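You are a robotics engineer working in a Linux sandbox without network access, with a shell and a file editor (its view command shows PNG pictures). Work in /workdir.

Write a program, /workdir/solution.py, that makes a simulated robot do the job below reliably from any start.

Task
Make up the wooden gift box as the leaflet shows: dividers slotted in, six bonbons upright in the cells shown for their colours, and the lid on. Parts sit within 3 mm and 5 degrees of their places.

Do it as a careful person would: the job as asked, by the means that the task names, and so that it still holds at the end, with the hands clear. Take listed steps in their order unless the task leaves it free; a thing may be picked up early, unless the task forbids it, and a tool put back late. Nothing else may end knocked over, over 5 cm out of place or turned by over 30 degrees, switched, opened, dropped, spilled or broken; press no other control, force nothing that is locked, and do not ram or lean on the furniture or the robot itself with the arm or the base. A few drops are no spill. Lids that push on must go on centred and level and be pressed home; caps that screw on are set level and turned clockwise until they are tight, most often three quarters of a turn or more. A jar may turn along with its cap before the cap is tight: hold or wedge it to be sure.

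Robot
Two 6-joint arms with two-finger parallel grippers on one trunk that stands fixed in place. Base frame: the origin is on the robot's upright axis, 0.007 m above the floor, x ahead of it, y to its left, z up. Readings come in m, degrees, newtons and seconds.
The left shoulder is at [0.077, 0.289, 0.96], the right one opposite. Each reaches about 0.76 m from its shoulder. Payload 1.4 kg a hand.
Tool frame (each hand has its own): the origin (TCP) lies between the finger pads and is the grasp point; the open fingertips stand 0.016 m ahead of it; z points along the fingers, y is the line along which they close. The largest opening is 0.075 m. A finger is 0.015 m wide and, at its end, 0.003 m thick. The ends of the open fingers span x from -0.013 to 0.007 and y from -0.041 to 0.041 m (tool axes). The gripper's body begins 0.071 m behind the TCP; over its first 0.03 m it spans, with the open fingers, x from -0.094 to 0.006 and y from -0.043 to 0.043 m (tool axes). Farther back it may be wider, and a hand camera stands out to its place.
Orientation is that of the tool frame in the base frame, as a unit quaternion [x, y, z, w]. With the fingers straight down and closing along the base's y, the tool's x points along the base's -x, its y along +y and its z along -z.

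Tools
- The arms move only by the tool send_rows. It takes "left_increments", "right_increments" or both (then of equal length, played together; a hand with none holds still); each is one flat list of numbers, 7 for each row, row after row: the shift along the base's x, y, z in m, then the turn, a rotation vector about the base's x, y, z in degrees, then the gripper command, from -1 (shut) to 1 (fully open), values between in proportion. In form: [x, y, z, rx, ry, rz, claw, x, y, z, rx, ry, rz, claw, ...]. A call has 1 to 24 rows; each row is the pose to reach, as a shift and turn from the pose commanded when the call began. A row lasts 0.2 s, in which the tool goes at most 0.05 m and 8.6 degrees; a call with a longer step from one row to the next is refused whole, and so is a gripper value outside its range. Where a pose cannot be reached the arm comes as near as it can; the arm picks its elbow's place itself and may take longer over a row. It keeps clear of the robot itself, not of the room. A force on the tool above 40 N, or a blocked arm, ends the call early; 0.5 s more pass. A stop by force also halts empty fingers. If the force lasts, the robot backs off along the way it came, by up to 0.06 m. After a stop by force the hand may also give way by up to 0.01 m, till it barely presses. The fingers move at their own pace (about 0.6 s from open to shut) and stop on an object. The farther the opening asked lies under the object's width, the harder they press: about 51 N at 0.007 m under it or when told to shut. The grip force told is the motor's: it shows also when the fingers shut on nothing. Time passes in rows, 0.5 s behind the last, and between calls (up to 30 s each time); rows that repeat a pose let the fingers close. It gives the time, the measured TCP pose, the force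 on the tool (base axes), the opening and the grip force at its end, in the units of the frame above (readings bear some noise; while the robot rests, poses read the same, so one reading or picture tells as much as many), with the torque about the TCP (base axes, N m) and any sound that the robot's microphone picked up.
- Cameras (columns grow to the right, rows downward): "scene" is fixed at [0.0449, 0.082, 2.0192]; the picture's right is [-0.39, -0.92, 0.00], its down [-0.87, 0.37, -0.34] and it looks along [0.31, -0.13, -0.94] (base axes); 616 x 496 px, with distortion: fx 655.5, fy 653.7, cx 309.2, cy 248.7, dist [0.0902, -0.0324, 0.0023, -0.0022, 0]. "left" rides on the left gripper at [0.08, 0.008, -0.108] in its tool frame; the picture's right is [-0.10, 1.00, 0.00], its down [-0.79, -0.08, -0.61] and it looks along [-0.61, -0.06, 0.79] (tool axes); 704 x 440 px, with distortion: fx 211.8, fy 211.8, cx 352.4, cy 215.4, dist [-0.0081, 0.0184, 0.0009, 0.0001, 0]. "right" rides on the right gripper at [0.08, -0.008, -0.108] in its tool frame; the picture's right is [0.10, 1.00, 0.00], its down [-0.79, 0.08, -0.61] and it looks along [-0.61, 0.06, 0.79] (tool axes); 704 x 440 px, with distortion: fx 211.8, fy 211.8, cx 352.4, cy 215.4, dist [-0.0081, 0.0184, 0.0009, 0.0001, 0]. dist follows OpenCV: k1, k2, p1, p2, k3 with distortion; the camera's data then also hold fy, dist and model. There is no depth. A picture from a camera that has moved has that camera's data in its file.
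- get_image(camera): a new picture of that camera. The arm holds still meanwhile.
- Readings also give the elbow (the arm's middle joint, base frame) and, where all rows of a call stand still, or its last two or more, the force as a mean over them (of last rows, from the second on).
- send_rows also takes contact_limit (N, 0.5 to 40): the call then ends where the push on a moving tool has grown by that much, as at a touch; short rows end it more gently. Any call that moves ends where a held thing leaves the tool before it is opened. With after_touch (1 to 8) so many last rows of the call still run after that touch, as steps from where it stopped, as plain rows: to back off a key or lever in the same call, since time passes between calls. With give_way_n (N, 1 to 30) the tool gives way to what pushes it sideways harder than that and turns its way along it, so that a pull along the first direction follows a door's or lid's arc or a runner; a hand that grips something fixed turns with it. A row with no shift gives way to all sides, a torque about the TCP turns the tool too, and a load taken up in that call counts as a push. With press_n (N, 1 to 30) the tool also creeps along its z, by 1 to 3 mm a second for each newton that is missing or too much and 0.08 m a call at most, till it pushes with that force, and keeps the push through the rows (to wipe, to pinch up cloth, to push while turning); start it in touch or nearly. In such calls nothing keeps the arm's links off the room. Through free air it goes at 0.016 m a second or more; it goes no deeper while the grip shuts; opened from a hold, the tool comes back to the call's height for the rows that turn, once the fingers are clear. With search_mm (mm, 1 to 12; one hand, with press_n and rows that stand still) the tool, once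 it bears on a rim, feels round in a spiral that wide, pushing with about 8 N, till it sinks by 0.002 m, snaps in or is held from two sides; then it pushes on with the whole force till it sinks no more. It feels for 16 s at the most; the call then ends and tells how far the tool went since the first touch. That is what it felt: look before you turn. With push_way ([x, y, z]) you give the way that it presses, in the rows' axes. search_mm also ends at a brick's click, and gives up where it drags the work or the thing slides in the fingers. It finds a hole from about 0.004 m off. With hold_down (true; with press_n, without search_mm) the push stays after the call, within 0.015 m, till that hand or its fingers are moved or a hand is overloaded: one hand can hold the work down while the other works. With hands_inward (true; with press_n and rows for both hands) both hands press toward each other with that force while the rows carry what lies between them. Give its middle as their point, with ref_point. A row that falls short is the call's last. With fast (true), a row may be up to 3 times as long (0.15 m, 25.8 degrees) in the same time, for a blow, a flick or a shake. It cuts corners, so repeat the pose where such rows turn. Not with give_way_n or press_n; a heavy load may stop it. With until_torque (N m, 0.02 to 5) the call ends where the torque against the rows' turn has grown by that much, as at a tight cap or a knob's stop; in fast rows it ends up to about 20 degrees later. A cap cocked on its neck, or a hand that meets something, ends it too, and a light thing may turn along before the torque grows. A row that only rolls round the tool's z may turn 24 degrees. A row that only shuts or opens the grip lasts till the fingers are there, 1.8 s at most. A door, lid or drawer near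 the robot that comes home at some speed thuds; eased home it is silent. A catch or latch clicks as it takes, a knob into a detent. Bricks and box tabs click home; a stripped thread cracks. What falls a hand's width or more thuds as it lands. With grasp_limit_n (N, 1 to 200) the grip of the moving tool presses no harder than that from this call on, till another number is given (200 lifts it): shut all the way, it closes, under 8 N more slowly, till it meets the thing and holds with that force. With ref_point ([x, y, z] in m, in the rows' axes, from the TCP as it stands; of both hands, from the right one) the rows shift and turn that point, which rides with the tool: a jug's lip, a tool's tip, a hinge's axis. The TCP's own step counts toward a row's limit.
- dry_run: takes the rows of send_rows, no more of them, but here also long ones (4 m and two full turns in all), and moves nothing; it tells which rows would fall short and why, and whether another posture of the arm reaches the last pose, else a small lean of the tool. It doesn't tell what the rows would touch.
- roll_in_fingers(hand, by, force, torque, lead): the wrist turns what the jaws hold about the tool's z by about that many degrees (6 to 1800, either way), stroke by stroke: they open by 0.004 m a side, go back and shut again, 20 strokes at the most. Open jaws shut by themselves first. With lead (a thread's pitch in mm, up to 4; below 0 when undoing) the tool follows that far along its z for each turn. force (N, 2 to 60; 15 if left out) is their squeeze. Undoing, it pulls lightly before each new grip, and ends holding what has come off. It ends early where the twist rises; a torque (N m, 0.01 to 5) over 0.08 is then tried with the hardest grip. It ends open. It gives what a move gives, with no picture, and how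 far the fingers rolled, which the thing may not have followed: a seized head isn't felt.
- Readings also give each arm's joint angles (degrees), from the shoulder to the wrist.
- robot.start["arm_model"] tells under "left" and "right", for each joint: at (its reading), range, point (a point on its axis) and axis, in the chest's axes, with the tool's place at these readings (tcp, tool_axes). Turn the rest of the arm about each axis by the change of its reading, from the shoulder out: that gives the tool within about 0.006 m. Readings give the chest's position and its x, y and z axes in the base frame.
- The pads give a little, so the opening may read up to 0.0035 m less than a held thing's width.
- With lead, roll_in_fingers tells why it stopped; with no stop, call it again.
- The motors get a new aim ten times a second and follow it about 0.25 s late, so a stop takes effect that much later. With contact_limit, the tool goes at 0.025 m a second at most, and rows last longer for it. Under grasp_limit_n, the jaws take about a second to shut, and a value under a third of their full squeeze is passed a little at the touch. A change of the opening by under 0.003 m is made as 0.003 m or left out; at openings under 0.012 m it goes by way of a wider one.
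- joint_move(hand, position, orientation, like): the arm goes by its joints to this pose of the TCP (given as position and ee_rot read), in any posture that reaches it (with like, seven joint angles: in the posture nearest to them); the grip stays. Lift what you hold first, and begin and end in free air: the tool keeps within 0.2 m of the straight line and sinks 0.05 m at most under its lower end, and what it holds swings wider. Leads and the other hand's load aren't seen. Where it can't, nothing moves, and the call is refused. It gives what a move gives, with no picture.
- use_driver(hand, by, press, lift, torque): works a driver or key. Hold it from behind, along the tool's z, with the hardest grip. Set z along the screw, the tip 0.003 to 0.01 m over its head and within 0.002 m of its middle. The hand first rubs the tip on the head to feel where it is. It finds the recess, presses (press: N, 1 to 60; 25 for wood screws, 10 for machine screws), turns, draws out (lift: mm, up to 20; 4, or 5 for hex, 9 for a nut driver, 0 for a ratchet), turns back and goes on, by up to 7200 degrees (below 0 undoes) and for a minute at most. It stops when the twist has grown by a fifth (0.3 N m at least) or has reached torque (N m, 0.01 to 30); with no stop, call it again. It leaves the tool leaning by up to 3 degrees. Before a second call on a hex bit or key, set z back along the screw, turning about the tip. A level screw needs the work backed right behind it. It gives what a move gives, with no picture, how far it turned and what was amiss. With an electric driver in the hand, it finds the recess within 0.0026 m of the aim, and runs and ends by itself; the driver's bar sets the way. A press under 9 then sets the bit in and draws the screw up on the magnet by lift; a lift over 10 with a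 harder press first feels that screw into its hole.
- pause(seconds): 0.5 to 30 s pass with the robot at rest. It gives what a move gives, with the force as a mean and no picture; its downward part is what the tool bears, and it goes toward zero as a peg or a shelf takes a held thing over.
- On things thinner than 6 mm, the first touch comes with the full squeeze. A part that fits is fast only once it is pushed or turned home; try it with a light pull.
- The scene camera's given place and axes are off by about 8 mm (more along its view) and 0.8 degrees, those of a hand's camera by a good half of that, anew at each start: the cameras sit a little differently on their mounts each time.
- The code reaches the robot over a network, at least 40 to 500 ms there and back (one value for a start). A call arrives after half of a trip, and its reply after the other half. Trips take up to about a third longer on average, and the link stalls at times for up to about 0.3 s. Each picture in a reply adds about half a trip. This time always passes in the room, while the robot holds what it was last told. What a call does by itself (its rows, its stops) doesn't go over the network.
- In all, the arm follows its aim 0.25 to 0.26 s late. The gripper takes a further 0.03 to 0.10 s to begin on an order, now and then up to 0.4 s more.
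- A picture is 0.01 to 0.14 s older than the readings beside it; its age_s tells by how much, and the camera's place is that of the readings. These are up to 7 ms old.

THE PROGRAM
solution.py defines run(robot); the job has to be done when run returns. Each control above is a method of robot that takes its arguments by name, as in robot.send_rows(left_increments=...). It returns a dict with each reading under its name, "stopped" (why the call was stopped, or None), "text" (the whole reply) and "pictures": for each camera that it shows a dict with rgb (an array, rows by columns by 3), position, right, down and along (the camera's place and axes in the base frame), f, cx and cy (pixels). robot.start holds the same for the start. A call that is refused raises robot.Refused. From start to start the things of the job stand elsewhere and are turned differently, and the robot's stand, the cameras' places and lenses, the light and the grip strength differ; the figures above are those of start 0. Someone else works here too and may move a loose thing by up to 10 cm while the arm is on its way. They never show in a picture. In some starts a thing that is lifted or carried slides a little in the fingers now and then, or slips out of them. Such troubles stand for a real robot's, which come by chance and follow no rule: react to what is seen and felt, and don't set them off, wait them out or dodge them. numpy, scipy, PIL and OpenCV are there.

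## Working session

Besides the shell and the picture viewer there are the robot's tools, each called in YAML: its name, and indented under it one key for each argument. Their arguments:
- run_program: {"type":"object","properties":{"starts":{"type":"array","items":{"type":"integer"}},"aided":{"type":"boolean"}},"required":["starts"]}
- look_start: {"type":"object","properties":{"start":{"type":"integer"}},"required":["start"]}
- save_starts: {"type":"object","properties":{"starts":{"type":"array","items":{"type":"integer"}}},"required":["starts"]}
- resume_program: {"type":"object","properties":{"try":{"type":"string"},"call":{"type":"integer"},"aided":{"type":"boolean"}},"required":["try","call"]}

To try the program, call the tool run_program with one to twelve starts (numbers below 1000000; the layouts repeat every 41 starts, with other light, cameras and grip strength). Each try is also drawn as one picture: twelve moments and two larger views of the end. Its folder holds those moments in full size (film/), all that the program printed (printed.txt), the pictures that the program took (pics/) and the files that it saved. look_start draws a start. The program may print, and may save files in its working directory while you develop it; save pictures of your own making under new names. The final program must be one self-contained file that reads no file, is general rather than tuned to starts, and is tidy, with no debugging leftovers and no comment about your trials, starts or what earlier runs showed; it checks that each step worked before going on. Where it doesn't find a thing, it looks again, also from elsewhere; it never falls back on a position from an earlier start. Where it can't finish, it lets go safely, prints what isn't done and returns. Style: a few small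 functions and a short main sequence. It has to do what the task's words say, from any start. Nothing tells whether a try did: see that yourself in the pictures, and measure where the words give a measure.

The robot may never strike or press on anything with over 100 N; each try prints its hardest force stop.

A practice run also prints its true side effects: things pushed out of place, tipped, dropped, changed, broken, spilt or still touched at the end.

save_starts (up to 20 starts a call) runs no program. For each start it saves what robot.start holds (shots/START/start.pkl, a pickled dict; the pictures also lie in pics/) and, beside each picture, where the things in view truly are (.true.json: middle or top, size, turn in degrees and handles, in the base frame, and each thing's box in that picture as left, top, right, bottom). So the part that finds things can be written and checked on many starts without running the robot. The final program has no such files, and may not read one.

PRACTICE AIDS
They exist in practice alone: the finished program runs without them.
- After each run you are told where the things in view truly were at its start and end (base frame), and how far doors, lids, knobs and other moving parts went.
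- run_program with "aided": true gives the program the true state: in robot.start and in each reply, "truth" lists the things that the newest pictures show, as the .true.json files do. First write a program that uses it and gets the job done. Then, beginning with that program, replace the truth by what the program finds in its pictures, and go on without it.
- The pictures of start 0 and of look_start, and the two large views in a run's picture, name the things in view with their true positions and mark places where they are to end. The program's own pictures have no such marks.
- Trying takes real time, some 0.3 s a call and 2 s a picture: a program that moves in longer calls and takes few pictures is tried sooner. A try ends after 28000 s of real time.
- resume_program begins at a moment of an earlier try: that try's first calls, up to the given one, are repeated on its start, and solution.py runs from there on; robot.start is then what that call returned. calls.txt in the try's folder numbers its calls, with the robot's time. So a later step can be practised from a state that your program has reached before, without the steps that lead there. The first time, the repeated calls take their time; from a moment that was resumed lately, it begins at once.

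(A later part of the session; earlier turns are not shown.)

```bash
cd /workdir; cat src/g_steps.py
```

```text
# ---------------------------------------------------------------------------------- handling

# How near to its aim a part must be steered, along and about its axes.
ROUGHLY = (2.5, 2.5, 3, 3, 3, 3)
CLOSELY = (1.5, 1.3, 1.5, 2, 2, 1.5)
EXACTLY = (0.9, 0.9, 1.8, 2, 1.5, 0.8)

# How far a thing may be found to have shifted and turned in the fingers.
PLAY = {"box": (0.15, 0.2, 1, 0.5, 2, 0.5), "divider": (1.5, 0.2, 0.01, 0.5, 0.01, 0.5),
        "lid": (0.15, 0.2, 1, 0.5, 2, 0.5), "bonbon": (0.15, 0.2, 1, 0.01, 0.01, 0.01)}


def check_grasp(hand, view):
    """See that the thing is still in the fingers, and note if it has slid in them."""
    thing, before = hand.held, hand.tool @ hand.grasp
    if not hand.is_gripping():
        raise Trouble(f"the {thing.name} is not in the hand")
    with suppress(Trouble):
        guesses = [shift(z=-slide) @ before for slide in (range(0, 11, 2) if thing.shape is LID else [0])]
        frame, quality = max((fit(view, thing.shape, guess, PLAY[thing.kind], pivot=hand.hold.spot)
                              for guess in guesses), key=itemgetter(1))
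        points, pixels, _ = view.project(thing.shape, frame)
        if quality > 0.55 and norm(view.pixels(before, points) - pixels, axis=1).max() > 1:
            hand.grasp = inv(hand.tool) @ frame
    if thing.kind == "divider" and abs((inv(before) @ hand.tool @ hand.grasp)[0, 3]) > 1.2:
        raise Trouble(f"the {thing.name} has slid in the fingers")


def observe(bench, hand, goal):
    """Look at the goal, and at what the hand brings to the box."""
    view, before = hand.look(), goal.pose
    if not bench.find(bench.unobstructed(view, hand), goal) or norm(offsets_of(inv(before) @ goal.pose)) > 25:
        raise Trouble(f"the {goal.name} is not where it was")
    if hand.held and goal is bench.box:
        check_grasp(hand, bench.inside(view, hand.held, hand.tool @ hand.grasp))
    return view


def steer(bench, hand, goal, offset, tolerance):
    """Bring what the hand holds, or is about to hold, to this offset from the goal."""
    for lenience in (1, 1, 1.2, 1.4, 1.7, 2.1, 2.7 + bench.mishaps / 3):
        before = goal.pose
        hand.settle(before @ offset @ inv(hand.grasp))
        ray = unit(observe(bench, hand, goal).eye(goal.pose))
        if goal.soft and not goal.home:     # only its width tells how far off it is: pool the looks
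            change = (inv(before) @ goal.pose)[:3, 3]
            goal.place(before @ pose(change - ray * dot(ray, change) / 2))
        error = offsets_of(inv(goal.pose @ offset) @ hand.tool @ hand.grasp)
        if (abs(error) / tolerance).max() < lenience:
            return
        if error[2] > 5.5:
            break
    raise Trouble(f"the hand does not come into line with the {goal.name}")


def lead(bench, hand, *offsets, step=5, sway=0):
    """Take the held part through these offsets from the box."""
    hand.glide(*[bench.box.pose @ offset @ inv(hand.grasp) for offset in offsets], step=step, sway=sway)


def sink(bench, hand, *offsets, **manner):
    """Lead the held part down through these offsets; tells how far above the last one it stays."""
    lead(bench, hand, *offsets, **manner)
    observe(bench, hand, bench.box)
    height = (inv(bench.box.pose) @ hand.tool @ hand.grasp)[2, 3]
    if height > max(offsets[-1][2, 3] + 4, hand.held.seat[2, 3] + 2.5):
        raise Trouble(f"the {hand.held.name} is caught")
    return height - offsets[-1][2, 3]


def approach(bench, thing, plan):
    """Bring the open fingers round the thing as planned."""
    hand, hold, boxed = plan.hand, plan.hold, thing.home is bench.box
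    hand.hold, hand.grasp = hold, inv(hold.tool)
    above = shift(z=36 if boxed else 24) @ plan.facing @ hold.tool
    hand.spread = SNUG if boxed and thing.soft else hold.width + (8 if boxed else 16)
    hand.grip(hand.spread)
    bench.go(hand, thing.pose @ above)
    observe(bench, hand, thing)
    hand.glide(thing.pose @ above)
    if boxed:
        steer(bench, hand, thing, shift(z=14) @ plan.facing, EXACTLY)
        hand.glide(thing.pose @ plan.facing @ hold.tool, step=3)
        observe(bench, hand, thing)
        if (inv(thing.pose) @ hand.tool @ hand.grasp)[2, 3] > 3.5:
            raise Trouble(f"the fingers do not get down to the {thing.name}")
    else:   # a bonbon may stand lower than it looks, and must not be caught by its top
        steer(bench, hand, thing, shift(z=-1.5 * thing.round) @ plan.facing, CLOSELY)


def pick(bench, thing, plan):
    """Take hold of the thing as planned and lift it a little."""
    hand, hold = plan.hand, plan.hold
    thing.misses.append(thing.pose @ plan.facing @ hold.tool)
    approach(bench, thing, plan)
    if thing.soft:
        hand.pinch()
    else:
        hand.grip(0)
    if not hand.is_gripping():
        hand.grip(hand.spread, GENTLY)
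        if thing.soft:
            thing.lose(thing.pose)
        raise Trouble(f"the fingers have missed the {thing.name}")
    thing.misses.pop()
    error = offsets_of(inv(hand.tool @ hand.grasp @ hold.spot) @ thing.pose @ plan.facing @ hold.spot)
    hand.grasp = hand.grasp @ hold.spot @ displaced(error * [1, 0, 1, 0, 1, 0]) @ inv(hold.spot)
    hand.held, hand.taken_at = thing, hand.tool
    thing.place(thing.pose)
    bench.shape_rack()
    hand.glide(shift(z=16) @ hand.tool, step=6)


def let_go(hand):
    hand.grip(hand.spread, GENTLY if hand.held.soft else 200)
    hand.held = None
    hand.glide(shift(z=45) @ hand.tool)


def comes_free(bench, hand):
    """Draw the hand up out of the box, and go down again if the box has come along."""
    low = hand.tool
    hand.glide(shift(z=45) @ low)
    if bench.find(bench.unobstructed(hand.look(), hand), bench.box):
        return True
    hand.glide(low, step=5)
    return False


def slanted(seat, corner, inward, height, rise=0):
    """A pose over the seat in which one corner hangs lower than the next ones, by this rise."""
    sides = np.sign([*corner, 0])
    x, y = (np.degrees(rise / 2 / reach) if reach else 0 for reach in corner)
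    return seat @ pose(height * UP - inward * sides) @ turn(-y, x, about=(*corner, 0))


def easiest(hand, goal, offsets):
    """That of these offsets from the goal to which the arm best brings what it holds."""
    return max(offsets, key=lambda offset: slack(hand.side, goal.pose @ offset @ hand.hold.tool))


def standing_pose(bench, hand):
    """Where the divider between the fingers is seen to stand on top of the rack."""
    rack, shape, slips = bench.rack, hand.held.shape, np.arange(-18, 18, 0.5)
    view = observe(bench, hand, rack)
    frame = levelled(inv(rack.pose) @ hand.tool @ inv(hand.hold.tool))
    frame = rack.pose @ shift(z=RACK_TOP - frame[2, 3]) @ frame
    wood = sample(view.colour("slat"), view.pixels(frame, grid(slips + shape.blocks[0, 0, 0], [0], [0])))
    frame = frame @ shift(x=slips[np.cumsum(wood).argmin()])
    return fit(view, shape, frame, (2, 0.3, 0.1, 0.5, 0.1, 0.5), (3, 2, 1.5))[0]


def square_up(bench, hand):
    """Let the held divider stand on top of the rack between the fingers, and take it anew."""
    rack, hold = bench.rack, hand.hold
    locate(bench, rack)
    stand = easiest(hand, rack, [shift(-26, 0, RACK_TOP) @ turn(z=angle) for angle in (90, -90)])
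    hand.grasp = inv(hold.tool)
    bench.go(hand, rack.pose @ shift(z=45) @ stand @ hold.tool, height=125)
    observe(bench, hand, rack)
    steer(bench, hand, rack, shift(z=35) @ stand, ROUGHLY)
    frame = rack.pose @ shift(z=1) @ stand
    hand.glide(frame @ hold.tool, step=4)
    for _ in range(3):
        hand.grip(hold.width + 3)
        hand.glide(frame @ hold.tool, step=2)
        hand.grip(0)
        frame = standing_pose(bench, hand)
        hand.grasp = inv(hand.tool) @ frame
        if norm((frame @ hold.tool - hand.tool)[:3, 3]) < 3.5:
            break


def notch_shift(view, frame):
    """How far from its place the long divider's near notch is seen, as a dark line across it."""
    shifts = np.arange(-8, 4.1, 0.25)
    light = sample(view.tones[..., 0], view.pixels(frame, grid(shifts - CELL_X / 2, [0], [SLAT - 1.2])))
    return shifts[np.argmin(light - blurred(light, 10).ravel())]


def insert_long(bench, hand, seat):
    """Dip one end into its groove and draw it to the groove's back, so that the other end fits."""
    at = partial(slanted, shift(z=RIM - FLOOR) @ seat, (-LONG, 0))
    steer(bench, hand, bench.box, at(1.4, 4, 10), EXACTLY)
    if sink(bench, hand, at(1.4, -3.5, 10), at(-3, -4, 10), step=1, sway=1) > 1:
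        raise Trouble("the long divider has missed its groove")
    if all(sink(bench, hand, at(-2, -6, 10), at(-6, -14, 10), step=0.7, sway=1.2) > 1.3 for _ in range(3)):
        raise Trouble("the long divider rests on the rim")
    if abs(notch_shift(hand.look(), hand.tool @ hand.grasp)) > 2.2:
        raise Trouble("the long divider has turned in the fingers")
    sink(bench, hand, at(0, -17), shift(z=-2.5) @ seat, step=2.5)
    let_go(hand)


def insert_short(bench, hand, seat):
    """Slip the divider between the walls end first, then set its notch over the long one's."""
    at = partial(slanted, shift(z=RIM - FLOOR) @ seat, (-SHORT, 0))
    steer(bench, hand, bench.box, at(5, 5, 12), ROUGHLY)
    sink(bench, hand, at(5, -6, 12), at(-3, -6, 12), at(-7, -6, 6), at(-7, -8), step=3)
    steer(bench, hand, bench.box, shift(z=SLAT + 4) @ seat, (2, 0.9, 2.5, 2, 2, 1))
    sink(bench, hand, shift(z=6) @ seat, step=1.2, sway=1.2)
    sink(bench, hand, shift(z=-2.5) @ seat, step=3)
    let_go(hand)


def insert_bonbon(bench, hand, seat):
    """Lower the bonbon into the middle of its cell."""
    bonbon = hand.held
    steer(bench, hand, bench.box, shift(z=22) @ seat, (2.5, 1.3, 3, 3, 3, 3))
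    steer(bench, hand, bench.box, shift(z=2.4) @ seat, (0.7, 0.6, 1.2, 3, 3, 3))
    bench.mishaps += hand.squeeze > FIRMLY
    hand.release()
    if not comes_free(bench, hand):
        hand.pinch()
        hand.held = bonbon
        raise Trouble("the box has come up with the fingers")


def insert_lid(bench, hand, seat):
    """Dip one corner of the lid's plug into the box, draw it into the corner, and press it home."""
    at = partial(slanted, shift(z=PLUG) @ seat, (-64, -43))
    steer(bench, hand, bench.box, at(3.5, 4, 9), CLOSELY)
    lead(bench, hand, at(3.5, -4, 9), at(-2, -4.5, 9), at(-4, -6.5), step=2.5)
    hand.press(20)
    let_go(hand)


# ------------------------------------------------------------------------------- making room

def free_places(bench, *movable, size=(72, 50)):
    """Places for a thing of this half size once these things are moved, and how tight each one is."""
    spots = patches(bench.table)

    def cells(frames, points):
        return (moved(frames, points) - spots[0, 0])[..., 1::-1] / PATCH

    for thing in movable:
        bench.bare |= (abs(moved(inv(thing.pose), spots)[..., :2]) < (82, 60)).all(-1) & (bench.top > 0)
    free = np.uint8(bench.bare)
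    for thing in bench.things:
        if (thing.home or thing) not in movable and not thing.lost:
            cv2.fillConvexPoly(free, cv2.convexHull(np.int32(cells(thing.pose, thing.shape.points).round())), 0)
    room = PATCH * cv2.distanceTransform(free, cv2.DIST_L2, 5)
    middles = spots[::2, ::2][room[::2, ::2] > size[1] + 5]
    places = np.concatenate([pose(middles) @ turn(z=angle) for angle in range(0, 360, 15)])
    gaps = sample(room, cells(places, dots(ring(*size, 0)))).min(1)
    return places[gaps > 14], np.maximum(35 - gaps[gaps > 14], 0) / 4


def filling_costs(bench, places):
    return sum(least_costs(bench, part, places @ part.seat) * (0.3 if part.round else 1)
               for part in bench.parts if not part.done)


def best_place(bench, *movable):
    """The free place at which the box is filled most easily, and what that costs."""
    places, costs = free_places(bench, *movable)
    carrying = least_costs(bench, bench.box, places)
    costs += filling_costs(bench, places) + np.where(carrying < 100, 3 + carrying / 10, np.inf)
    costs += norm((places - bench.box.pose)[:, :2, 3], axis=1) / 200
    return min(zip(costs, places), key=itemgetter(0), default=(np.inf, None))


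def carry(bench, thing, place):
    """Set the thing down at another place on the table; a soft one is let go just short of it."""
    locate(bench, thing)
    plan = best_plan(bench, thing, place)
    hand = plan.hand
    if not hand.held:
        pick(bench, thing, plan)
        hand.grasp = hand.grasp @ inv(plan.facing)
        hand.hold = plan.hold._replace(spot=plan.facing @ plan.hold.spot, tool=plan.facing @ plan.hold.tool)
    place = place @ best_plan(bench, thing, place).way
    bench.go(hand, shift(z=14) @ place @ inv(hand.grasp))
    check_grasp(hand, hand.look())
    hand.glide(shift(z=5 if thing.soft else -1) @ place @ inv(hand.grasp), step=3)
    thing.place(place)
    let_go(hand)
    observe(bench, hand, thing)


def make_room(bench):
    """Set the box where the hands can fill it; on a crowded table the lid makes way for it."""
    box, lid = bench.box, bench.parts[-1]
    for thing in [box] + bench.parts:
        locate(bench, thing)
    staying = filling_costs(bench, np.array([box.pose]))[0]
    moving, place = best_place(bench, box)
    swapping, lid_place = best_place(bench, box, lid)
    if swapping + 10 < min(staying, moving):
        places, costs = free_places(bench, lid)
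        costs += least_costs(bench, lid, places) + 100 * (norm((places - lid_place)[:, :2, 3], axis=1) < 185)
        if costs.min(initial=100) < 100:
            persist(carry, bench, lid, places[costs.argmin()])
            moving, place = best_place(bench, box)
    if moving < staying:
        persist(carry, bench, box, place)


# ------------------------------------------------------------------------------------ checks

def cameras_over(bench, spot, hand=None):
    """Bring a hand's camera over the spot from several sides, as nearly from above as the arms allow."""
    tilts, yaws = grid(range(0, 41, 5), range(0, 360, 15)).T
    tools = np.array([spot @ turn(z=yaw) @ turn(y=-tilt) for tilt, yaw in zip(tilts, yaws)])
    tools = tools @ DOWN @ shift(-50, 0, -72)
    off_picture = np.clip((inv(tools) @ bench.box.pose)[:, 0, 3], 0, 100)
    costs = tilts / 10 + off_picture / 60 + [strain(one, tools) + (one is not hand) for one in bench.hands]
    for _ in range(3 if costs.min() < np.inf else 0):
        which, best = np.unravel_index(costs.argmin(), costs.shape)
        bench.go(bench.hands[which], tools[best])
        yield bench.hands[which]
        costs[:, abs(wrapped(yaws - yaws[best])) < 40] += 5


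def looks_into(bench, hand, cell):
    return (observe(bench, one, bench.box) for one in cameras_over(bench, cell, hand))


def looks_at_lid(bench, hand, seat):
    for height in (45, 65, 85):
        bench.go(hand, shift(z=height) @ seat @ hand.hold.tool)
        yield hand.look()


def check_divider(bench, divider, view, seat):
    """How far a divider is seen to be askew; its top is lighter and redder than what lies beside it."""
    box, angles = bench.box, np.arange(-16, 16.1, 0.5)
    points = grid(np.linspace(-0.9, 0.9, 40) * divider.shape.blocks[0, 1, 0], [0, -3.2, 3.2], [SLAT])
    pixels = view.pixels(box.pose @ seat @ [turn(z=angle) for angle in angles], points)
    glow = (sample(view.tones, pixels) @ [0.5, 1, 0]).reshape(len(angles), -1, 3)
    ridge = np.clip(glow @ [1, -0.5, -0.5], -0.3, 0.3).mean(1)
    if ridge.max() < 0.04:
        return None
    divider.place(box.pose @ seat @ turn(z=angles[ridge.argmax()] / 2), box)
    return 0.6 * abs(angles[ridge.argmax()])


def note_in_cell(bench, bonbon, cell, view, frame):
    """How far from its cell's middle a bonbon is. The fingers fit in only about there, and draw it there."""
    cell = bench.box.pose @ cell
    frame = inv(cell) @ frame
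    ray = view.eye(cell) - frame[:3, 3] - 15 * UP
    offset = (frame[:3, 3] - ray * frame[2, 3] / ray[2])[:2]
    spot = np.where(np.arange(2) == abs(offset).argmax(), offset, np.clip(offset, -0.7, 0.7))
    bonbon.place(cell @ shift(*spot) @ turn(z=90 * round(heading(frame) / 90)), bench.box)
    return norm(offset)


def check_bonbon(bench, bonbon, view, seat):
    """How far from the middle of its cell a bonbon is seen to stand."""
    view = bench.inside(view, bonbon, bench.box.pose @ seat)
    guesses = bench.box.pose @ seat @ pose(grid([0, -4, 4], [0, -4, 4], [0]))
    frame, quality = best_match(view, bonbon.shape, guesses, (3, 3, 3, 0.01, 0.01, 0.01))
    if quality < 0.7 or norm((frame - guesses[0])[:2, 3]) > 15:     # a tipped one matches poorly
        return None
    return note_in_cell(bench, bonbon, seat, view, frame)


def check_lid(bench, lid, view, seat):
    """How far the lid is seen to stand proud or to slope."""
    seat = bench.box.pose @ seat
    frame, _ = best_match(view, LID, [seat], (3, 3, 3, 2, 2, 2))
    if frame is None:
        return None
    lid.place(frame)
    return max((inv(seat) @ frame)[2, 3], lean(inv(seat) @ frame))


def misfit(bench, part):
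    """How far a part that has been put in is seen to be from its seat, in mm or degrees."""
    locate(bench, bench.box)
    hand, seat = part.plan.hand, part.seat @ part.plan.way
    for view in (looks_at_lid if part.shape is LID else looks_into)(bench, hand, bench.box.pose @ seat):
        error = part.check(bench, part, view, seat)
        if error is not None:
            return error
    part.lose(bench.box.pose @ part.seat)
    return np.inf


# ---------------------------------------------------------------------------- strayed bonbons

def recognise(bonbon, view, places, least):
    """The bonbon, standing or tipped, if the view shows it this clearly near one of these places."""
    guesses = [place @ turn(z=angle) for place in places for angle in range(0, 360, 12)]
    clearness, shape, frame = match_tipped(view, bonbon.shape.ways_to_lie, guesses, 7)
    if clearness < least:
        return None
    found, bonbon.tipped.shape = bonbon.tipped if shape.tilt else bonbon, shape
    found.place(frame)
    return found


def seek_in_cell(bench, bonbon, cell, least):
    for view in looks_into(bench, None, bench.box.pose @ cell):
        view = bench.inside(aside_from(view, bench.bonbons), bonbon, bench.box.pose @ cell)
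        found = recognise(bonbon, view, [bench.box.pose @ cell], least)
        if found:
            note_in_cell(bench, found, cell, view, found.pose)
            return found
    return None


def seek(bench, bonbon, near, least):
    """The bonbon as it is seen from above at about this place, standing or tipped, if it is there."""
    near = shift(*near[:2, 3], bench.table + DISH / 2)
    for other in bench.bonbons:
        if abs((inv(bench.box.pose @ other.seat) @ near)[:2, 3]).max() < 23:
            return seek_in_cell(bench, bonbon, other.seat, least)
    around = bench.top & (norm(patches(near[2, 3]) - near[:3, 3], axis=-1) < 110)
    for hand in cameras_over(bench, near):
        view = aside_from(hand.look(), [bench.box, bench.rack, *bench.bonbons])
        places = [place for shape in bonbon.shape.ways_to_lie
                  for place in sweep(view, shape, near[2, 3], around)[:1]]
        found = places and recognise(bonbon, view, places, least)
        if found:
            return found
    return None


def likely_places(bench, bonbon, near):
    """Where a bonbon that was lost here may be: on the spot, in a free cell, or where its colour shows."""
    def distance(place):
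        return norm((place - near)[:2, 3])

    yield near
    cells = [bench.box.pose @ other.seat for other in bench.bonbons if not other.done]
    yield from sorted((cell for cell in cells if 20 < distance(cell) < 110), key=distance)
    places = pose(patches(bench.table)[bench.top > 0])
    votes = sum(np.clip(colour_score(view, bonbon.shape.spots, places) - 0.3, 0, 0.5)
                for view in looks_around(bench, near))
    for _ in range(3):
        if votes.max() > 0.7:
            yield places[votes.argmax()]
            votes[norm(places - places[votes.argmax()], axis=(1, 2)) < 30] = 0


def stand_up(bench, tipped):
    """Lay a tipped bonbon where there is room and reach, and turn it back toward its base."""
    hold, = holds((0, 0, 8), 180, 28.4, 0, [38])
    raised = grounded(turn(y=-58, about=(0, 0, 14)), tipped.shape.points) @ hold.tool
    places, costs = free_places(bench, size=(50, 15))
    places = places @ shift(x=-35)
    here = (norm((places - tipped.pose)[:, :2, 3], axis=1) < 10) & (places[:, :3, 0] @ tipped.pose[:3, 0] > 0.98)
    here &= not any(hand.held for hand in bench.hands)
    places[here] = tipped.pose
    costs += np.where(here, 0, 8 + least_costs(bench, tipped, places))
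    costs += sum(6 * (norm((places - tool)[:, :2, 3], axis=1) < 30) for tool in tipped.misses)
    costs = costs + [strain(hand, places @ hold.tool) + strain(hand, places @ raised) for hand in bench.hands]
    if costs.min(initial=100) >= 100:
        raise Impossible("there is no room to stand up a tipped bonbon")
    which, best = np.unravel_index(costs.argmin(), costs.shape)
    if not here[best]:
        carry(bench, tipped, places[best])
    hand = bench.hands[which]
    pick(bench, tipped, Plan(hand, np.eye(4), hold, np.eye(4)))
    hand.glide(shift(z=12) @ tipped.pose @ raised, shift(z=-1) @ tipped.pose @ raised, step=6)
    let_go(hand)


def track_down(bench, bonbon):
    """The bonbon as it is found, standing or tipped; a faint likeness will do only as a last resort."""
    bonbon.lose(bonbon.pose)
    for least in (0.83, 0.75):
        for near in likely_places(bench, bonbon, bonbon.pose):
            found = seek(bench, bonbon, near, least)
            if found:
                return found
    raise Impossible(f"the {bonbon.name} is nowhere to be seen")


def recover(bench, bonbon):
    """Find a bonbon that has got away, and see that it stands upright."""
    for _ in range(8):
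        if not any(hand.held for hand in bench.hands) and track_down(bench, bonbon) is bonbon:
            return
        bonbon.home, bonbon.offset, bonbon.lost = bonbon.tipped, np.eye(4), True
        stand_up(bench, bonbon.tipped)
    raise Impossible(f"the {bonbon.name} will not stand")


# ------------------------------------------------------------------------------------- steps

def put_in(bench, part):
    """Fetch the part, unless a hand holds it already, and set it into its seat."""
    locate(bench, bench.box)
    if part.round and part.lost:
        persist(recover, bench, part)
    if part.kind == "divider" and part.lost:
        raise Impossible(f"the {part.name} has fallen, and only an upright one can be taken")
    locate(bench, part)
    if not is_feasible(bench, part):
        make_room(bench)
    plan = best_plan(bench, part, bench.box.pose @ part.seat)
    hand, seat = plan.hand, part.seat @ plan.way
    if not hand.held:
        pick(bench, part, plan)
    elif part.kind == "divider":
        square_up(bench, hand)
    above = shift(z=RIM + 14 - seat[2, 3]) @ seat
    if part.shape is LID:   # it hides most of the box, so the first look is from aside
        above = easiest(hand, bench.box, [above @ pose(aside * plan.hold.tool[:3, 1]) for aside in (-40, 40)])
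    bench.go(hand, bench.box.pose @ above @ inv(hand.grasp))
    observe(bench, hand, bench.box)
    steer(bench, hand, bench.box, above, 4)
    part.insert(bench, hand, seat)
    part.plan = plan


def put_back(bench, hand):
    with suppress(Trouble):
        bench.go(hand, shift(z=4 if hand.held.soft else 10) @ hand.taken_at)
        if not hand.held.soft:
            hand.press(5)
        let_go(hand)


def back_off(bench):
    """Lift the hands clear of everything, and note if one has lost what it held."""
    bench.mishaps += 1
    for hand in bench.hands:
        with suppress(Trouble):
            part, spot = hand.held, (inv(bench.box.pose) @ hand.tool @ hand.grasp)[:3, 3]
            if part in bench.parts and (abs(spot) < (72, 50, RIM)).all() and not comes_free(bench, hand):
                hand.release()
                raise Impossible(f"the {part.name} is stuck in the box")
            if hand.tool[2, 3] < bench.table + 75:
                hand.glide(shift(z=bench.table + 80 - hand.tool[2, 3]) @ hand.tool, step=6)
        if hand.held:
            hand.grip(0, GENTLY if hand.held.soft else 200)
            if not hand.is_gripping():
                hand.held.lose(hand.tool @ hand.grasp)
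                if hand.opening > 1:    # it hangs askew
                    put_back(bench, hand)
                hand.held = None


def persist(step, bench, *arguments):
    """Do the step, backing off and trying again when it goes wrong."""
    for _ in range(8):
        try:
            return step(bench, *arguments)
        except Trouble as trouble:
            print("Trying again:", trouble)
            back_off(bench)
    raise Impossible("a step went wrong too often")


def install(bench, part):
    """Put the part in, and again until it is seen to sit well; tells whether it had to be handled."""
    for tries, allowed in enumerate((2.5, 2.2, 2.3, 2.5, 2.7, 2.9)):
        if tries:
            persist(put_in, bench, part)
        error = persist(misfit, bench, part) if part.plan else np.inf
        part.done = error < allowed or error < 2.7 and not is_feasible(bench, part)
        if part.done:
            part.error = error
            return tries > 0
        bench.mishaps += part.plan is not None
    raise Impossible(f"the {part.name} will not sit in its place")


def fill(bench, parts):
    """Install the parts in order; go over those put in before after any mishap, and at the end."""
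    for _ in range(25):
        bench.mishaps = 0
        handled = [install(bench, part) for part in parts if not bench.mishaps]
        if not any(handled) and not bench.mishaps:
            return
    raise Impossible("the parts keep nudging each other")


def stand_clear(bench):
    """Set down what a hand may still hold where it came from, and take both hands away."""
    for hand in bench.hands:
        if hand.held:
            put_back(bench, hand)
        with suppress(Trouble):
            hand.travel(station(hand, PARKED), bench.table + 110)
```

```bash
cd /workdir; ls runs/081_start359 | head; cat runs/081_start359/printed.txt | head -30; sed -n '255,372p' runs/081_start359/calls.txt | cut -c1-200
```

```text
calls.txt
film
film.png
pics
printed.txt
solution.py
Trying again: the green bonbon is not where it was
Trying again: the fingers have missed the white bonbon
Trying again: the fingers have missed the white bonbon
Stopping, as the white bonbon will not sit in its place. Not in place: white bonbon, purple bonbon, lid
255 614.0 s send_rows
256 618.1 s send_rows
257 622.2 s send_rows
258 622.5 s get_image
259 626.0 s send_rows
260 626.4 s get_image
261 630.9 s send_rows
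262 631.3 s get_image
263 635.4 s send_rows
264 635.8 s get_image
265 637.5 s send_rows
266 638.9 s send_rows
267 641.9 s send_rows
268 642.2 s get_image
269 647.1 s send_rows
270 651.8 s send_rows
271 657.5 s send_rows
272 657.9 s get_image
273 659.8 s send_rows
274 663.3 s send_rows
275 666.6 s send_rows
276 667.0 s get_image
277 668.8 s send_rows
278 672.7 s send_rows
279 673.1 s get_image
280 676.3 s send_rows
281 676.7 s get_image
282 680.0 s send_rows
283 680.4 s get_image
284 683.5 s send_rows
285 683.9 s get_image
286 686.6 s send_rows
287 687.9 s send_rows
288 689.4 s send_rows
289 690.9 s send_rows
290 692.4 s send_rows
291 693.9 s send_rows
292 695.4 s send_rows
293 696.9 s send_rows
294 698.4 s send_rows
295 699.9 s send_rows
296 701.4 s send_rows
297 703.0 s send_rows
298 704.5 s send_rows
299 706.0 s send_rows
300 707.5 s send_rows
301 709.0 s send_rows
302 710.5 s send_rows
303 712.0 s send_rows
304 713.5 s send_rows
305 715.0 s send_rows
306 716.5 s send_rows
307 717.9 s send_rows
308 719.4 s send_rows
309 720.9 s send_rows
310 722.4 s send_rows
311 723.9 s send_rows
312 725.4 s send_rows
313 726.8 s send_rows
314 728.3 s send_rows
315 729.8 s send_rows
316 731.8 s send_rows
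317 733.3 s send_rows
318 737.2 s send_rows
319 740.7 s send_rows
320 744.0 s send_rows
321 744.4 s get_image
322 746.8 s send_rows
323 750.5 s send_rows
324 754.0 s send_rows
325 754.5 s get_image
326 756.2 s send_rows
327 760.0 s send_rows
328 760.5 s get_image
329 763.8 s send_rows
330 764.1 s get_image
331 767.0 s send_rows
332 767.4 s get_image
333 769.3 s send_rows
334 770.8 s send_rows
335 772.3 s send_rows
336 773.7 s send_rows
337 775.2 s send_rows
338 776.7 s send_rows
339 779.2 s send_rows
340 780.7 s send_rows
341 782.3 s send_rows
342 783.8 s send_rows
343 785.2 s send_rows
344 786.7 s send_rows
345 788.2 s send_rows
346 789.7 s send_rows
347 791.2 s send_rows
348 792.7 s send_rows
349 794.1 s send_rows
350 795.6 s send_rows
351 797.1 s send_rows
352 798.6 s send_rows
353 800.1 s send_rows
354 801.6 s send_rows
355 803.0 s send_rows
356 804.5 s send_rows
357 806.0 s send_rows
358 807.5 s send_rows
359 809.0 s send_rows
360 810.5 s send_rows
361 812.0 s send_rows
362 813.4 s send_rows
363 815.1 s send_rows
364 817.5 s send_rows
365 821.4 s send_rows
366 825.0 s send_rows
367 825.5 s get_image
368 829.1 s send_rows
369 829.5 s get_image
370 834.7 s send_rows
371 835.1 s get_image
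372 839.4 s send_rows
```

```bash
cd /workdir; cat src/e_things.py src/h_main.py; cat dev/pc.py; cat dev/cl.py
```

```text
# ------------------------------------------------------------------------------------ things

Hold = namedtuple("Hold", "spot tool width least cost")
Plan = namedtuple("Plan", "hand facing hold way")


class Thing:
    """A thing of the job: where it was last seen, how to hold it, and its seat in the box."""

    def __init__(self, name, shape, holds=(), seat=np.eye(4), insert=None, check=None, tipped=None):
        self.name, self.shape, self.holds, self.seat = name, shape, holds, seat
        self.insert, self.check = insert, check
        self.tipped = tipped                        # a bonbon as it is when it has tipped over
        self.kind = name.split()[-1]
        self.soft, self.round = self.kind == "bonbon", isinstance(shape, Dome)
        self.home, self.offset = None, np.eye(4)    # what it stands in, and its pose there
        self.misses = []                            # tool poses in which it could not be taken
        self.lost, self.done, self.plan, self.error = True, False, None, None

    @property
    def pose(self):
        return self.home.pose @ self.offset if self.home else self.offset

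    def place(self, frame, home=None):
        self.home, self.offset, self.lost = home, inv(home.pose) @ frame if home else frame, False

    def lose(self, near):
        self.home, self.offset, self.lost = None, near, True


def holds(place, yaw, width, best_tilt, tilts, cost=0, roll=0, least=None):
    tips = pose(place) @ turn(z=yaw)
    return [Hold(tips @ shift(z=4), tips @ turn(x=roll) @ hand_pose(0, 0, 0, 0, tilt), width,
                 least or 0.9 * width - 1.9, cost + ((tilt - best_tilt) / 10) ** 2) for tilt in tilts]


def strain(hand, tools):
    """A cost that grows as these poses, and the way down to them, near the arm's limits."""
    readings = hand.readings(tools, 1)
    room = np.minimum(slack(hand.side, readings), slack(hand.side, shift(z=45) @ readings))
    return np.interp(room, (-3, 0, 5, 10, 20), (40, 12, 2, 0.5, 0), left=np.inf)


def crowding(frame, hold):
    """A cost for fingers in a bonbon's cell: they must pass the rim, and lean off a wall beside them."""
    cell, tool = (frame[:2, 3] / (CELL_X, CELL_Y)).round(), frame @ hold.tool
    outline = moved(tool, FINGER_PROFILE)
    room = np.min((64.8, 43.4) - abs(outline[outline[:, 2] < RIM, :2]))
    sideways, roll = cell @ tool[:2, 1].round(), np.sign(tool[2, 1].round(1))
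    off_middle = abs((frame[:2, 3] - cell * (CELL_X, CELL_Y)) @ tool[:2, 1])
    if room < 2 or off_middle > 1 or sideways and roll != sideways:
        return np.inf
    return max(5 - room, 0) / 2 + (2 + 4 * abs(tool[0, 1]) if sideways else abs(roll))


def hindrance(bench, bonbon, tools):
    """A cost for what stands in the way of the open fingers, or of the camera's sight of the bonbon."""
    others = np.vstack([moved(other.pose, other.shape.points) for other in bench.things
                        if other is not bonbon and not other.lost])
    others = others[norm(others - bonbon.pose[:3, 3], axis=1) < 30 + others[:, 2] - bench.table]
    gaps = others[:, None, None] - moved(tools, along(finger_edges(44) + [((0, 0, TIP), (30, 0, -30))], 6)[0])
    return ((norm(gaps[..., :2], axis=-1) < 5) & (gaps[..., 2] > -3)).any(0).sum(-1)


def plans(bench, thing, seats):
    """All ways to take the thing to these seats, each with its costs."""
    def turns(step):
        return [turn(z=angle) for angle in range(0, 360, max(step, thing.shape.symmetry))]

    facings, frames = turns(90 if thing.home else 15), thing.pose
    if thing.home is bench.box and thing in bench.parts:    # it goes along with the box
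        frames = (seats @ inv(thing.seat) @ thing.offset)[..., None, :, :]
    in_hand = [(hand, hand.hold) for hand in bench.hands if hand.held is thing]
    usable = [hand for hand in bench.hands if not (hand.held and thing.kind in ("box", "lid"))]
    for hand, hold in in_hand or product(usable, thing.holds):
        tools = thing.pose @ facings @ hold.tool
        costs = strain(hand, frames @ facings @ hold.tool) + [hold.cost + abs(heading(t)) / 200 for t in tools]
        costs += sum(2 * (norm((tools - tool)[:, :3, :3], axis=(1, 2)) < 0.2) for tool in thing.misses)
        if thing.soft and thing.home:
            costs += [crowding(frame, hold) for frame in thing.offset @ facings]
        elif thing.soft:
            costs += hindrance(bench, thing, tools)
        for way in turns(90):
            cost = (0 if in_hand else costs.min(-1)) + (crowding(thing.seat @ way, hold) if thing.soft else 0)
            if np.min(cost) < np.inf:
                tools = seats @ way @ hold.tool
                yield (cost + strain(hand, tools) - slack(hand.side, tools) / 500,
                       Plan(hand, facings[costs.argmin() % len(facings)], hold, way))


def best_plan(bench, thing, seat):
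    cost, plan = min(plans(bench, thing, seat), key=itemgetter(0), default=(np.inf, None))
    if cost == np.inf:
        raise Impossible(f"no hand can take the {thing.name} to its place")
    return plan


def least_costs(bench, thing, seats):
    return np.min([np.full(len(seats), 100.0)] + [cost for cost, _ in plans(bench, thing, seats)], 0)


def is_feasible(bench, part):
    return least_costs(bench, part, np.array([bench.box.pose @ part.seat]))[0] < 30


# --------------------------------------------------------------------------------------- job

LEAFLET = (("green", "brown", "pink"),
           ("orange", "white", "purple"))


def dividers():
    middle = holds((0, 0, 8.5), 0, 3, 18, range(-10, 41, 5))
    beside_notch = [hold for tilt in range(0, 41, 5) for hold in holds((11 + tilt / 7, 0, 8.5), 0, 3, 20, [tilt])]
    yield Thing("long divider", divider_shape(LONG), middle, shift(z=FLOOR), insert_long, check_divider)
    for x in (-CELL_X / 2, CELL_X / 2):
        yield Thing("short divider", divider_shape(SHORT), beside_notch, shift(x, 0, FLOOR) @ turn(z=90),
                    insert_short, check_divider)


def bonbons():
    upright = [hold for roll, tilt in product((-8, 0, 8), range(10, 41, 5))
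               for hold in holds((0, 0, 11.8 - tilt / 16), 0, 28.4, 13, [tilt], roll=roll)]
    any_way = [hold for roll, yaw in product((-8, 0, 8), range(0, 360, 30))
               for hold in holds((0, 0, 9), yaw, 31, 13, range(10, 41, 10),
                                 {180: 0, 90: 1, 270: 1, 0: 3}.get(yaw, 5), roll, least=21)]
    for y, row in zip((CELL_Y, -CELL_Y), LEAFLET):
        for x, colour in zip((CELL_X, 0, -CELL_X), row):
            yield Thing(colour + " bonbon", Dome(colour), upright, shift(x, y, FLOOR),
                        insert_bonbon, check_bonbon, Thing("tipped bonbon", None, any_way))


def box_lid():
    by_handle = holds((0, 0, 16), 0, 13.2, 25, range(10, 41, 5))
    by_handle += holds((0, 0, 16), 90, 47.2, 20, range(10, 46, 5), cost=1)
    return Thing("lid", LID, by_handle, shift(z=RIM - PLUG), insert_lid, check_lid)


def run(robot):
    contents, lid = [*dividers(), *bonbons()], box_lid()
    bench = Bench(robot, contents + [lid])
    try:
        persist(survey, bench)
        persist(make_room, bench)
        fill(bench, contents)
        install(bench, lid)
        print("Done. Seen off their places by:", ", ".join(f"{p.name} {p.error:.1f}" for p in bench.parts))
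    except (Trouble, Impossible) as reason:
        print(f"Stopping, as {reason}. Not in place:", ", ".join(p.name for p in bench.parts if not p.done))
    stand_clear(bench)
"""pictures by call number of a clean run: pc.py RUN a b [k x0 y0 x1 y1 cols]"""
import sys,glob,os,cv2,numpy as np
d=glob.glob(f'/workdir/runs/*{sys.argv[1]}')[0];a,b=map(int,sys.argv[2:4]);k,x0,y0,x1,y1,cols=[float(x) for x in sys.argv[4:]] or (2,250,60,450,240,4)
calls=[int(l.split()[0]) for l in open(d+'/calls.txt') if 'get_image' in l]
files=[f for f in sorted(glob.glob(d+'/pics/*.png'),key=lambda f:int(os.path.basename(f).split('_')[0])) if '/000_' not in f]
ims=[]
for n,f in zip(calls,files):
    if a<=n<=b:
        im=cv2.resize(cv2.imread(f)[int(y0):int(y1),int(x0):int(x1)],None,fx=k,fy=k,interpolation=cv2.INTER_CUBIC)
        im=np.uint8(255*(im/255)**.7);cv2.putText(im,f'{n} {os.path.basename(f)[:5]}',(3,16),0,.55,(0,255,255),2);ims.append(im)
cols=int(cols)
while len(ims)%cols: ims.append(ims[0]*0)
cv2.imwrite('/workdir/tmp/a.png',np.vstack([np.hstack(ims[i:i+cols]) for i in range(0,len(ims),cols)]))
"""rebuild the bench of a clean run from its pictures"""
from u import *
def pic(d,n):
    f=glob.glob(f'{d}/pics/{n}*.png')[0]; j=json.load(open(f[:-4]+'.json')); j['rgb']=cv2.imread(f)[...,::-1].copy(); j['hand']='left' if 'left' in f else 'right'; return j
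def listed(s): return camera_pose(dict(position=[.08,.008*s,-.108],right=[-.1*s,1,0],down=[-.79,-.08*s,-.61],along=[-.61,-.06*s,.79]))
def rebuild(run):
    d=glob.glob('/workdir/runs/*'+run)[0]
    class R: pass
    r=R(); r.start={'pictures':{}}
    for n,s in(('left',1),('right',-1)):
        p=pic(d,'000_'+n); T=camera_pose(p)@inv(listed(s)); r.start['pictures'][n]=p
        r.start.update({n+'_position':T[:3,3]/1e3,n+'_ee_rot':Rotation.from_matrix(T[:3,:3]).as_quat(),n+'_gripper_width':.075,n+'_grip_force':0,n+'_wrist_force':[0,0,0]})
    b=Bench(r,[*dividers(),*bonbons(),box_lid()]); b.d=d
    F=sorted(os.path.basename(f)[:3] for f in glob.glob(d+'/pics/*.png'))[3:13]; shots=[]
    for h,fs in zip(b.hands,(F[:5],F[5:])):
        h.listed=h.mount; P=[pic(d,n) for n in fs]; shots+=[(h,p,camera_pose(p)@inv(h.listed)) for p in P]
        h.mount,h.cast=find_mount(P,h.mount,75),table_tone(P)
    map_table(b,shots)
    for _ in range(2): calibrate(b,list(sightings_in(b,shots))); map_table(b,shots)
    return b
def cached(run):
    f=f'/workdir/tmp/cl_{run}.pkl'; keys=('errors','mount','cast','listed')
    if not os.path.exists(f):
        b=rebuild(run); pickle.dump((b.hands[0].robot.start,b.d,b.table,b.top,b.bare,[[getattr(h,k) for k in keys] for h in b.hands],[(t.offset,t.lost) for t in b.things]),open(f,'wb'))
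    start,d,table,top,bare,H,T=pickle.load(open(f,'rb'))
    class R: pass
    r=R(); r.start=start; b=Bench(r,[*dividers(),*bonbons(),box_lid()]); b.d,b.table,b.top,b.bare=d,table,top,bare
    for h,v in zip(b.hands,H):
        for k,x in zip(keys,v): setattr(h,k,x)
    for t,(o,l) in zip(b.things,T): t.offset,t.lost=o,l
    return b
def look(b,n,opening):
    p=pic(b.d,n); h=b.hands[p['hand']=='right']; h.opening=opening; h.reading=camera_pose(p)@inv(h.listed); return h,h.view(p,h.reading)
```

```bash
cd /workdir; python3 dev/pc.py 081_start359 258 332 2.5 270 90 440 230 4; cat dev/mk.sh; cat dev/x14.py; ls dev | wc -l
```

```text
cd /workdir; cat src/*.py $1 dev/tail.py > solution.py; python3 -c "import solution"


def run(robot):
    bench = Bench(robot, [*dividers(), *bonbons(), box_lid()])
    persist(survey, bench); rng = np.random.default_rng(int(bench.table * 100))
    for part in bench.bonbons:
        all_holds = part.holds
        for roll in list(rng.permutation(3)) * 2:
            part.holds = all_holds[7 * roll + rng.integers(5):7 * roll + 7]
            try:
                plan = min((Plan(h, turn(z=a), hold, np.eye(4)) for h in bench.hands for hold in part.holds for a in range(0, 360, 30)), key=lambda p: strain(p.hand, part.pose @ p.facing @ p.hold.tool) + p.hold.cost + abs(heading(part.pose @ p.facing @ p.hold.tool)) / 200 + hindrance(bench, part, np.array([part.pose @ p.facing @ p.hold.tool]))[0])
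                hand = plan.hand; _Q['facing'] = plan.facing
                approach(bench, part, plan)
                for i in range(3):
                    n = REC.n; hand.pinch()
                    print(' EXP', part.name[:2], roll, '%.0f' % np.degrees(np.arcsin(plan.hold.tool[0, 2])), i, n, ' '.join('%.1f/%.1f' % (r[hand.name + '_gripper_width'] * 1e3, r[hand.name + '_grip_force']) for _, _, r in REC.log[n:]))
                    hand.grip(44, GENTLY)
            except (Trouble, Impossible) as e: print(' BAD', part.name, e)
            with suppress(Trouble): hand.glide(shift(z=45) @ hand.tool)
196
```

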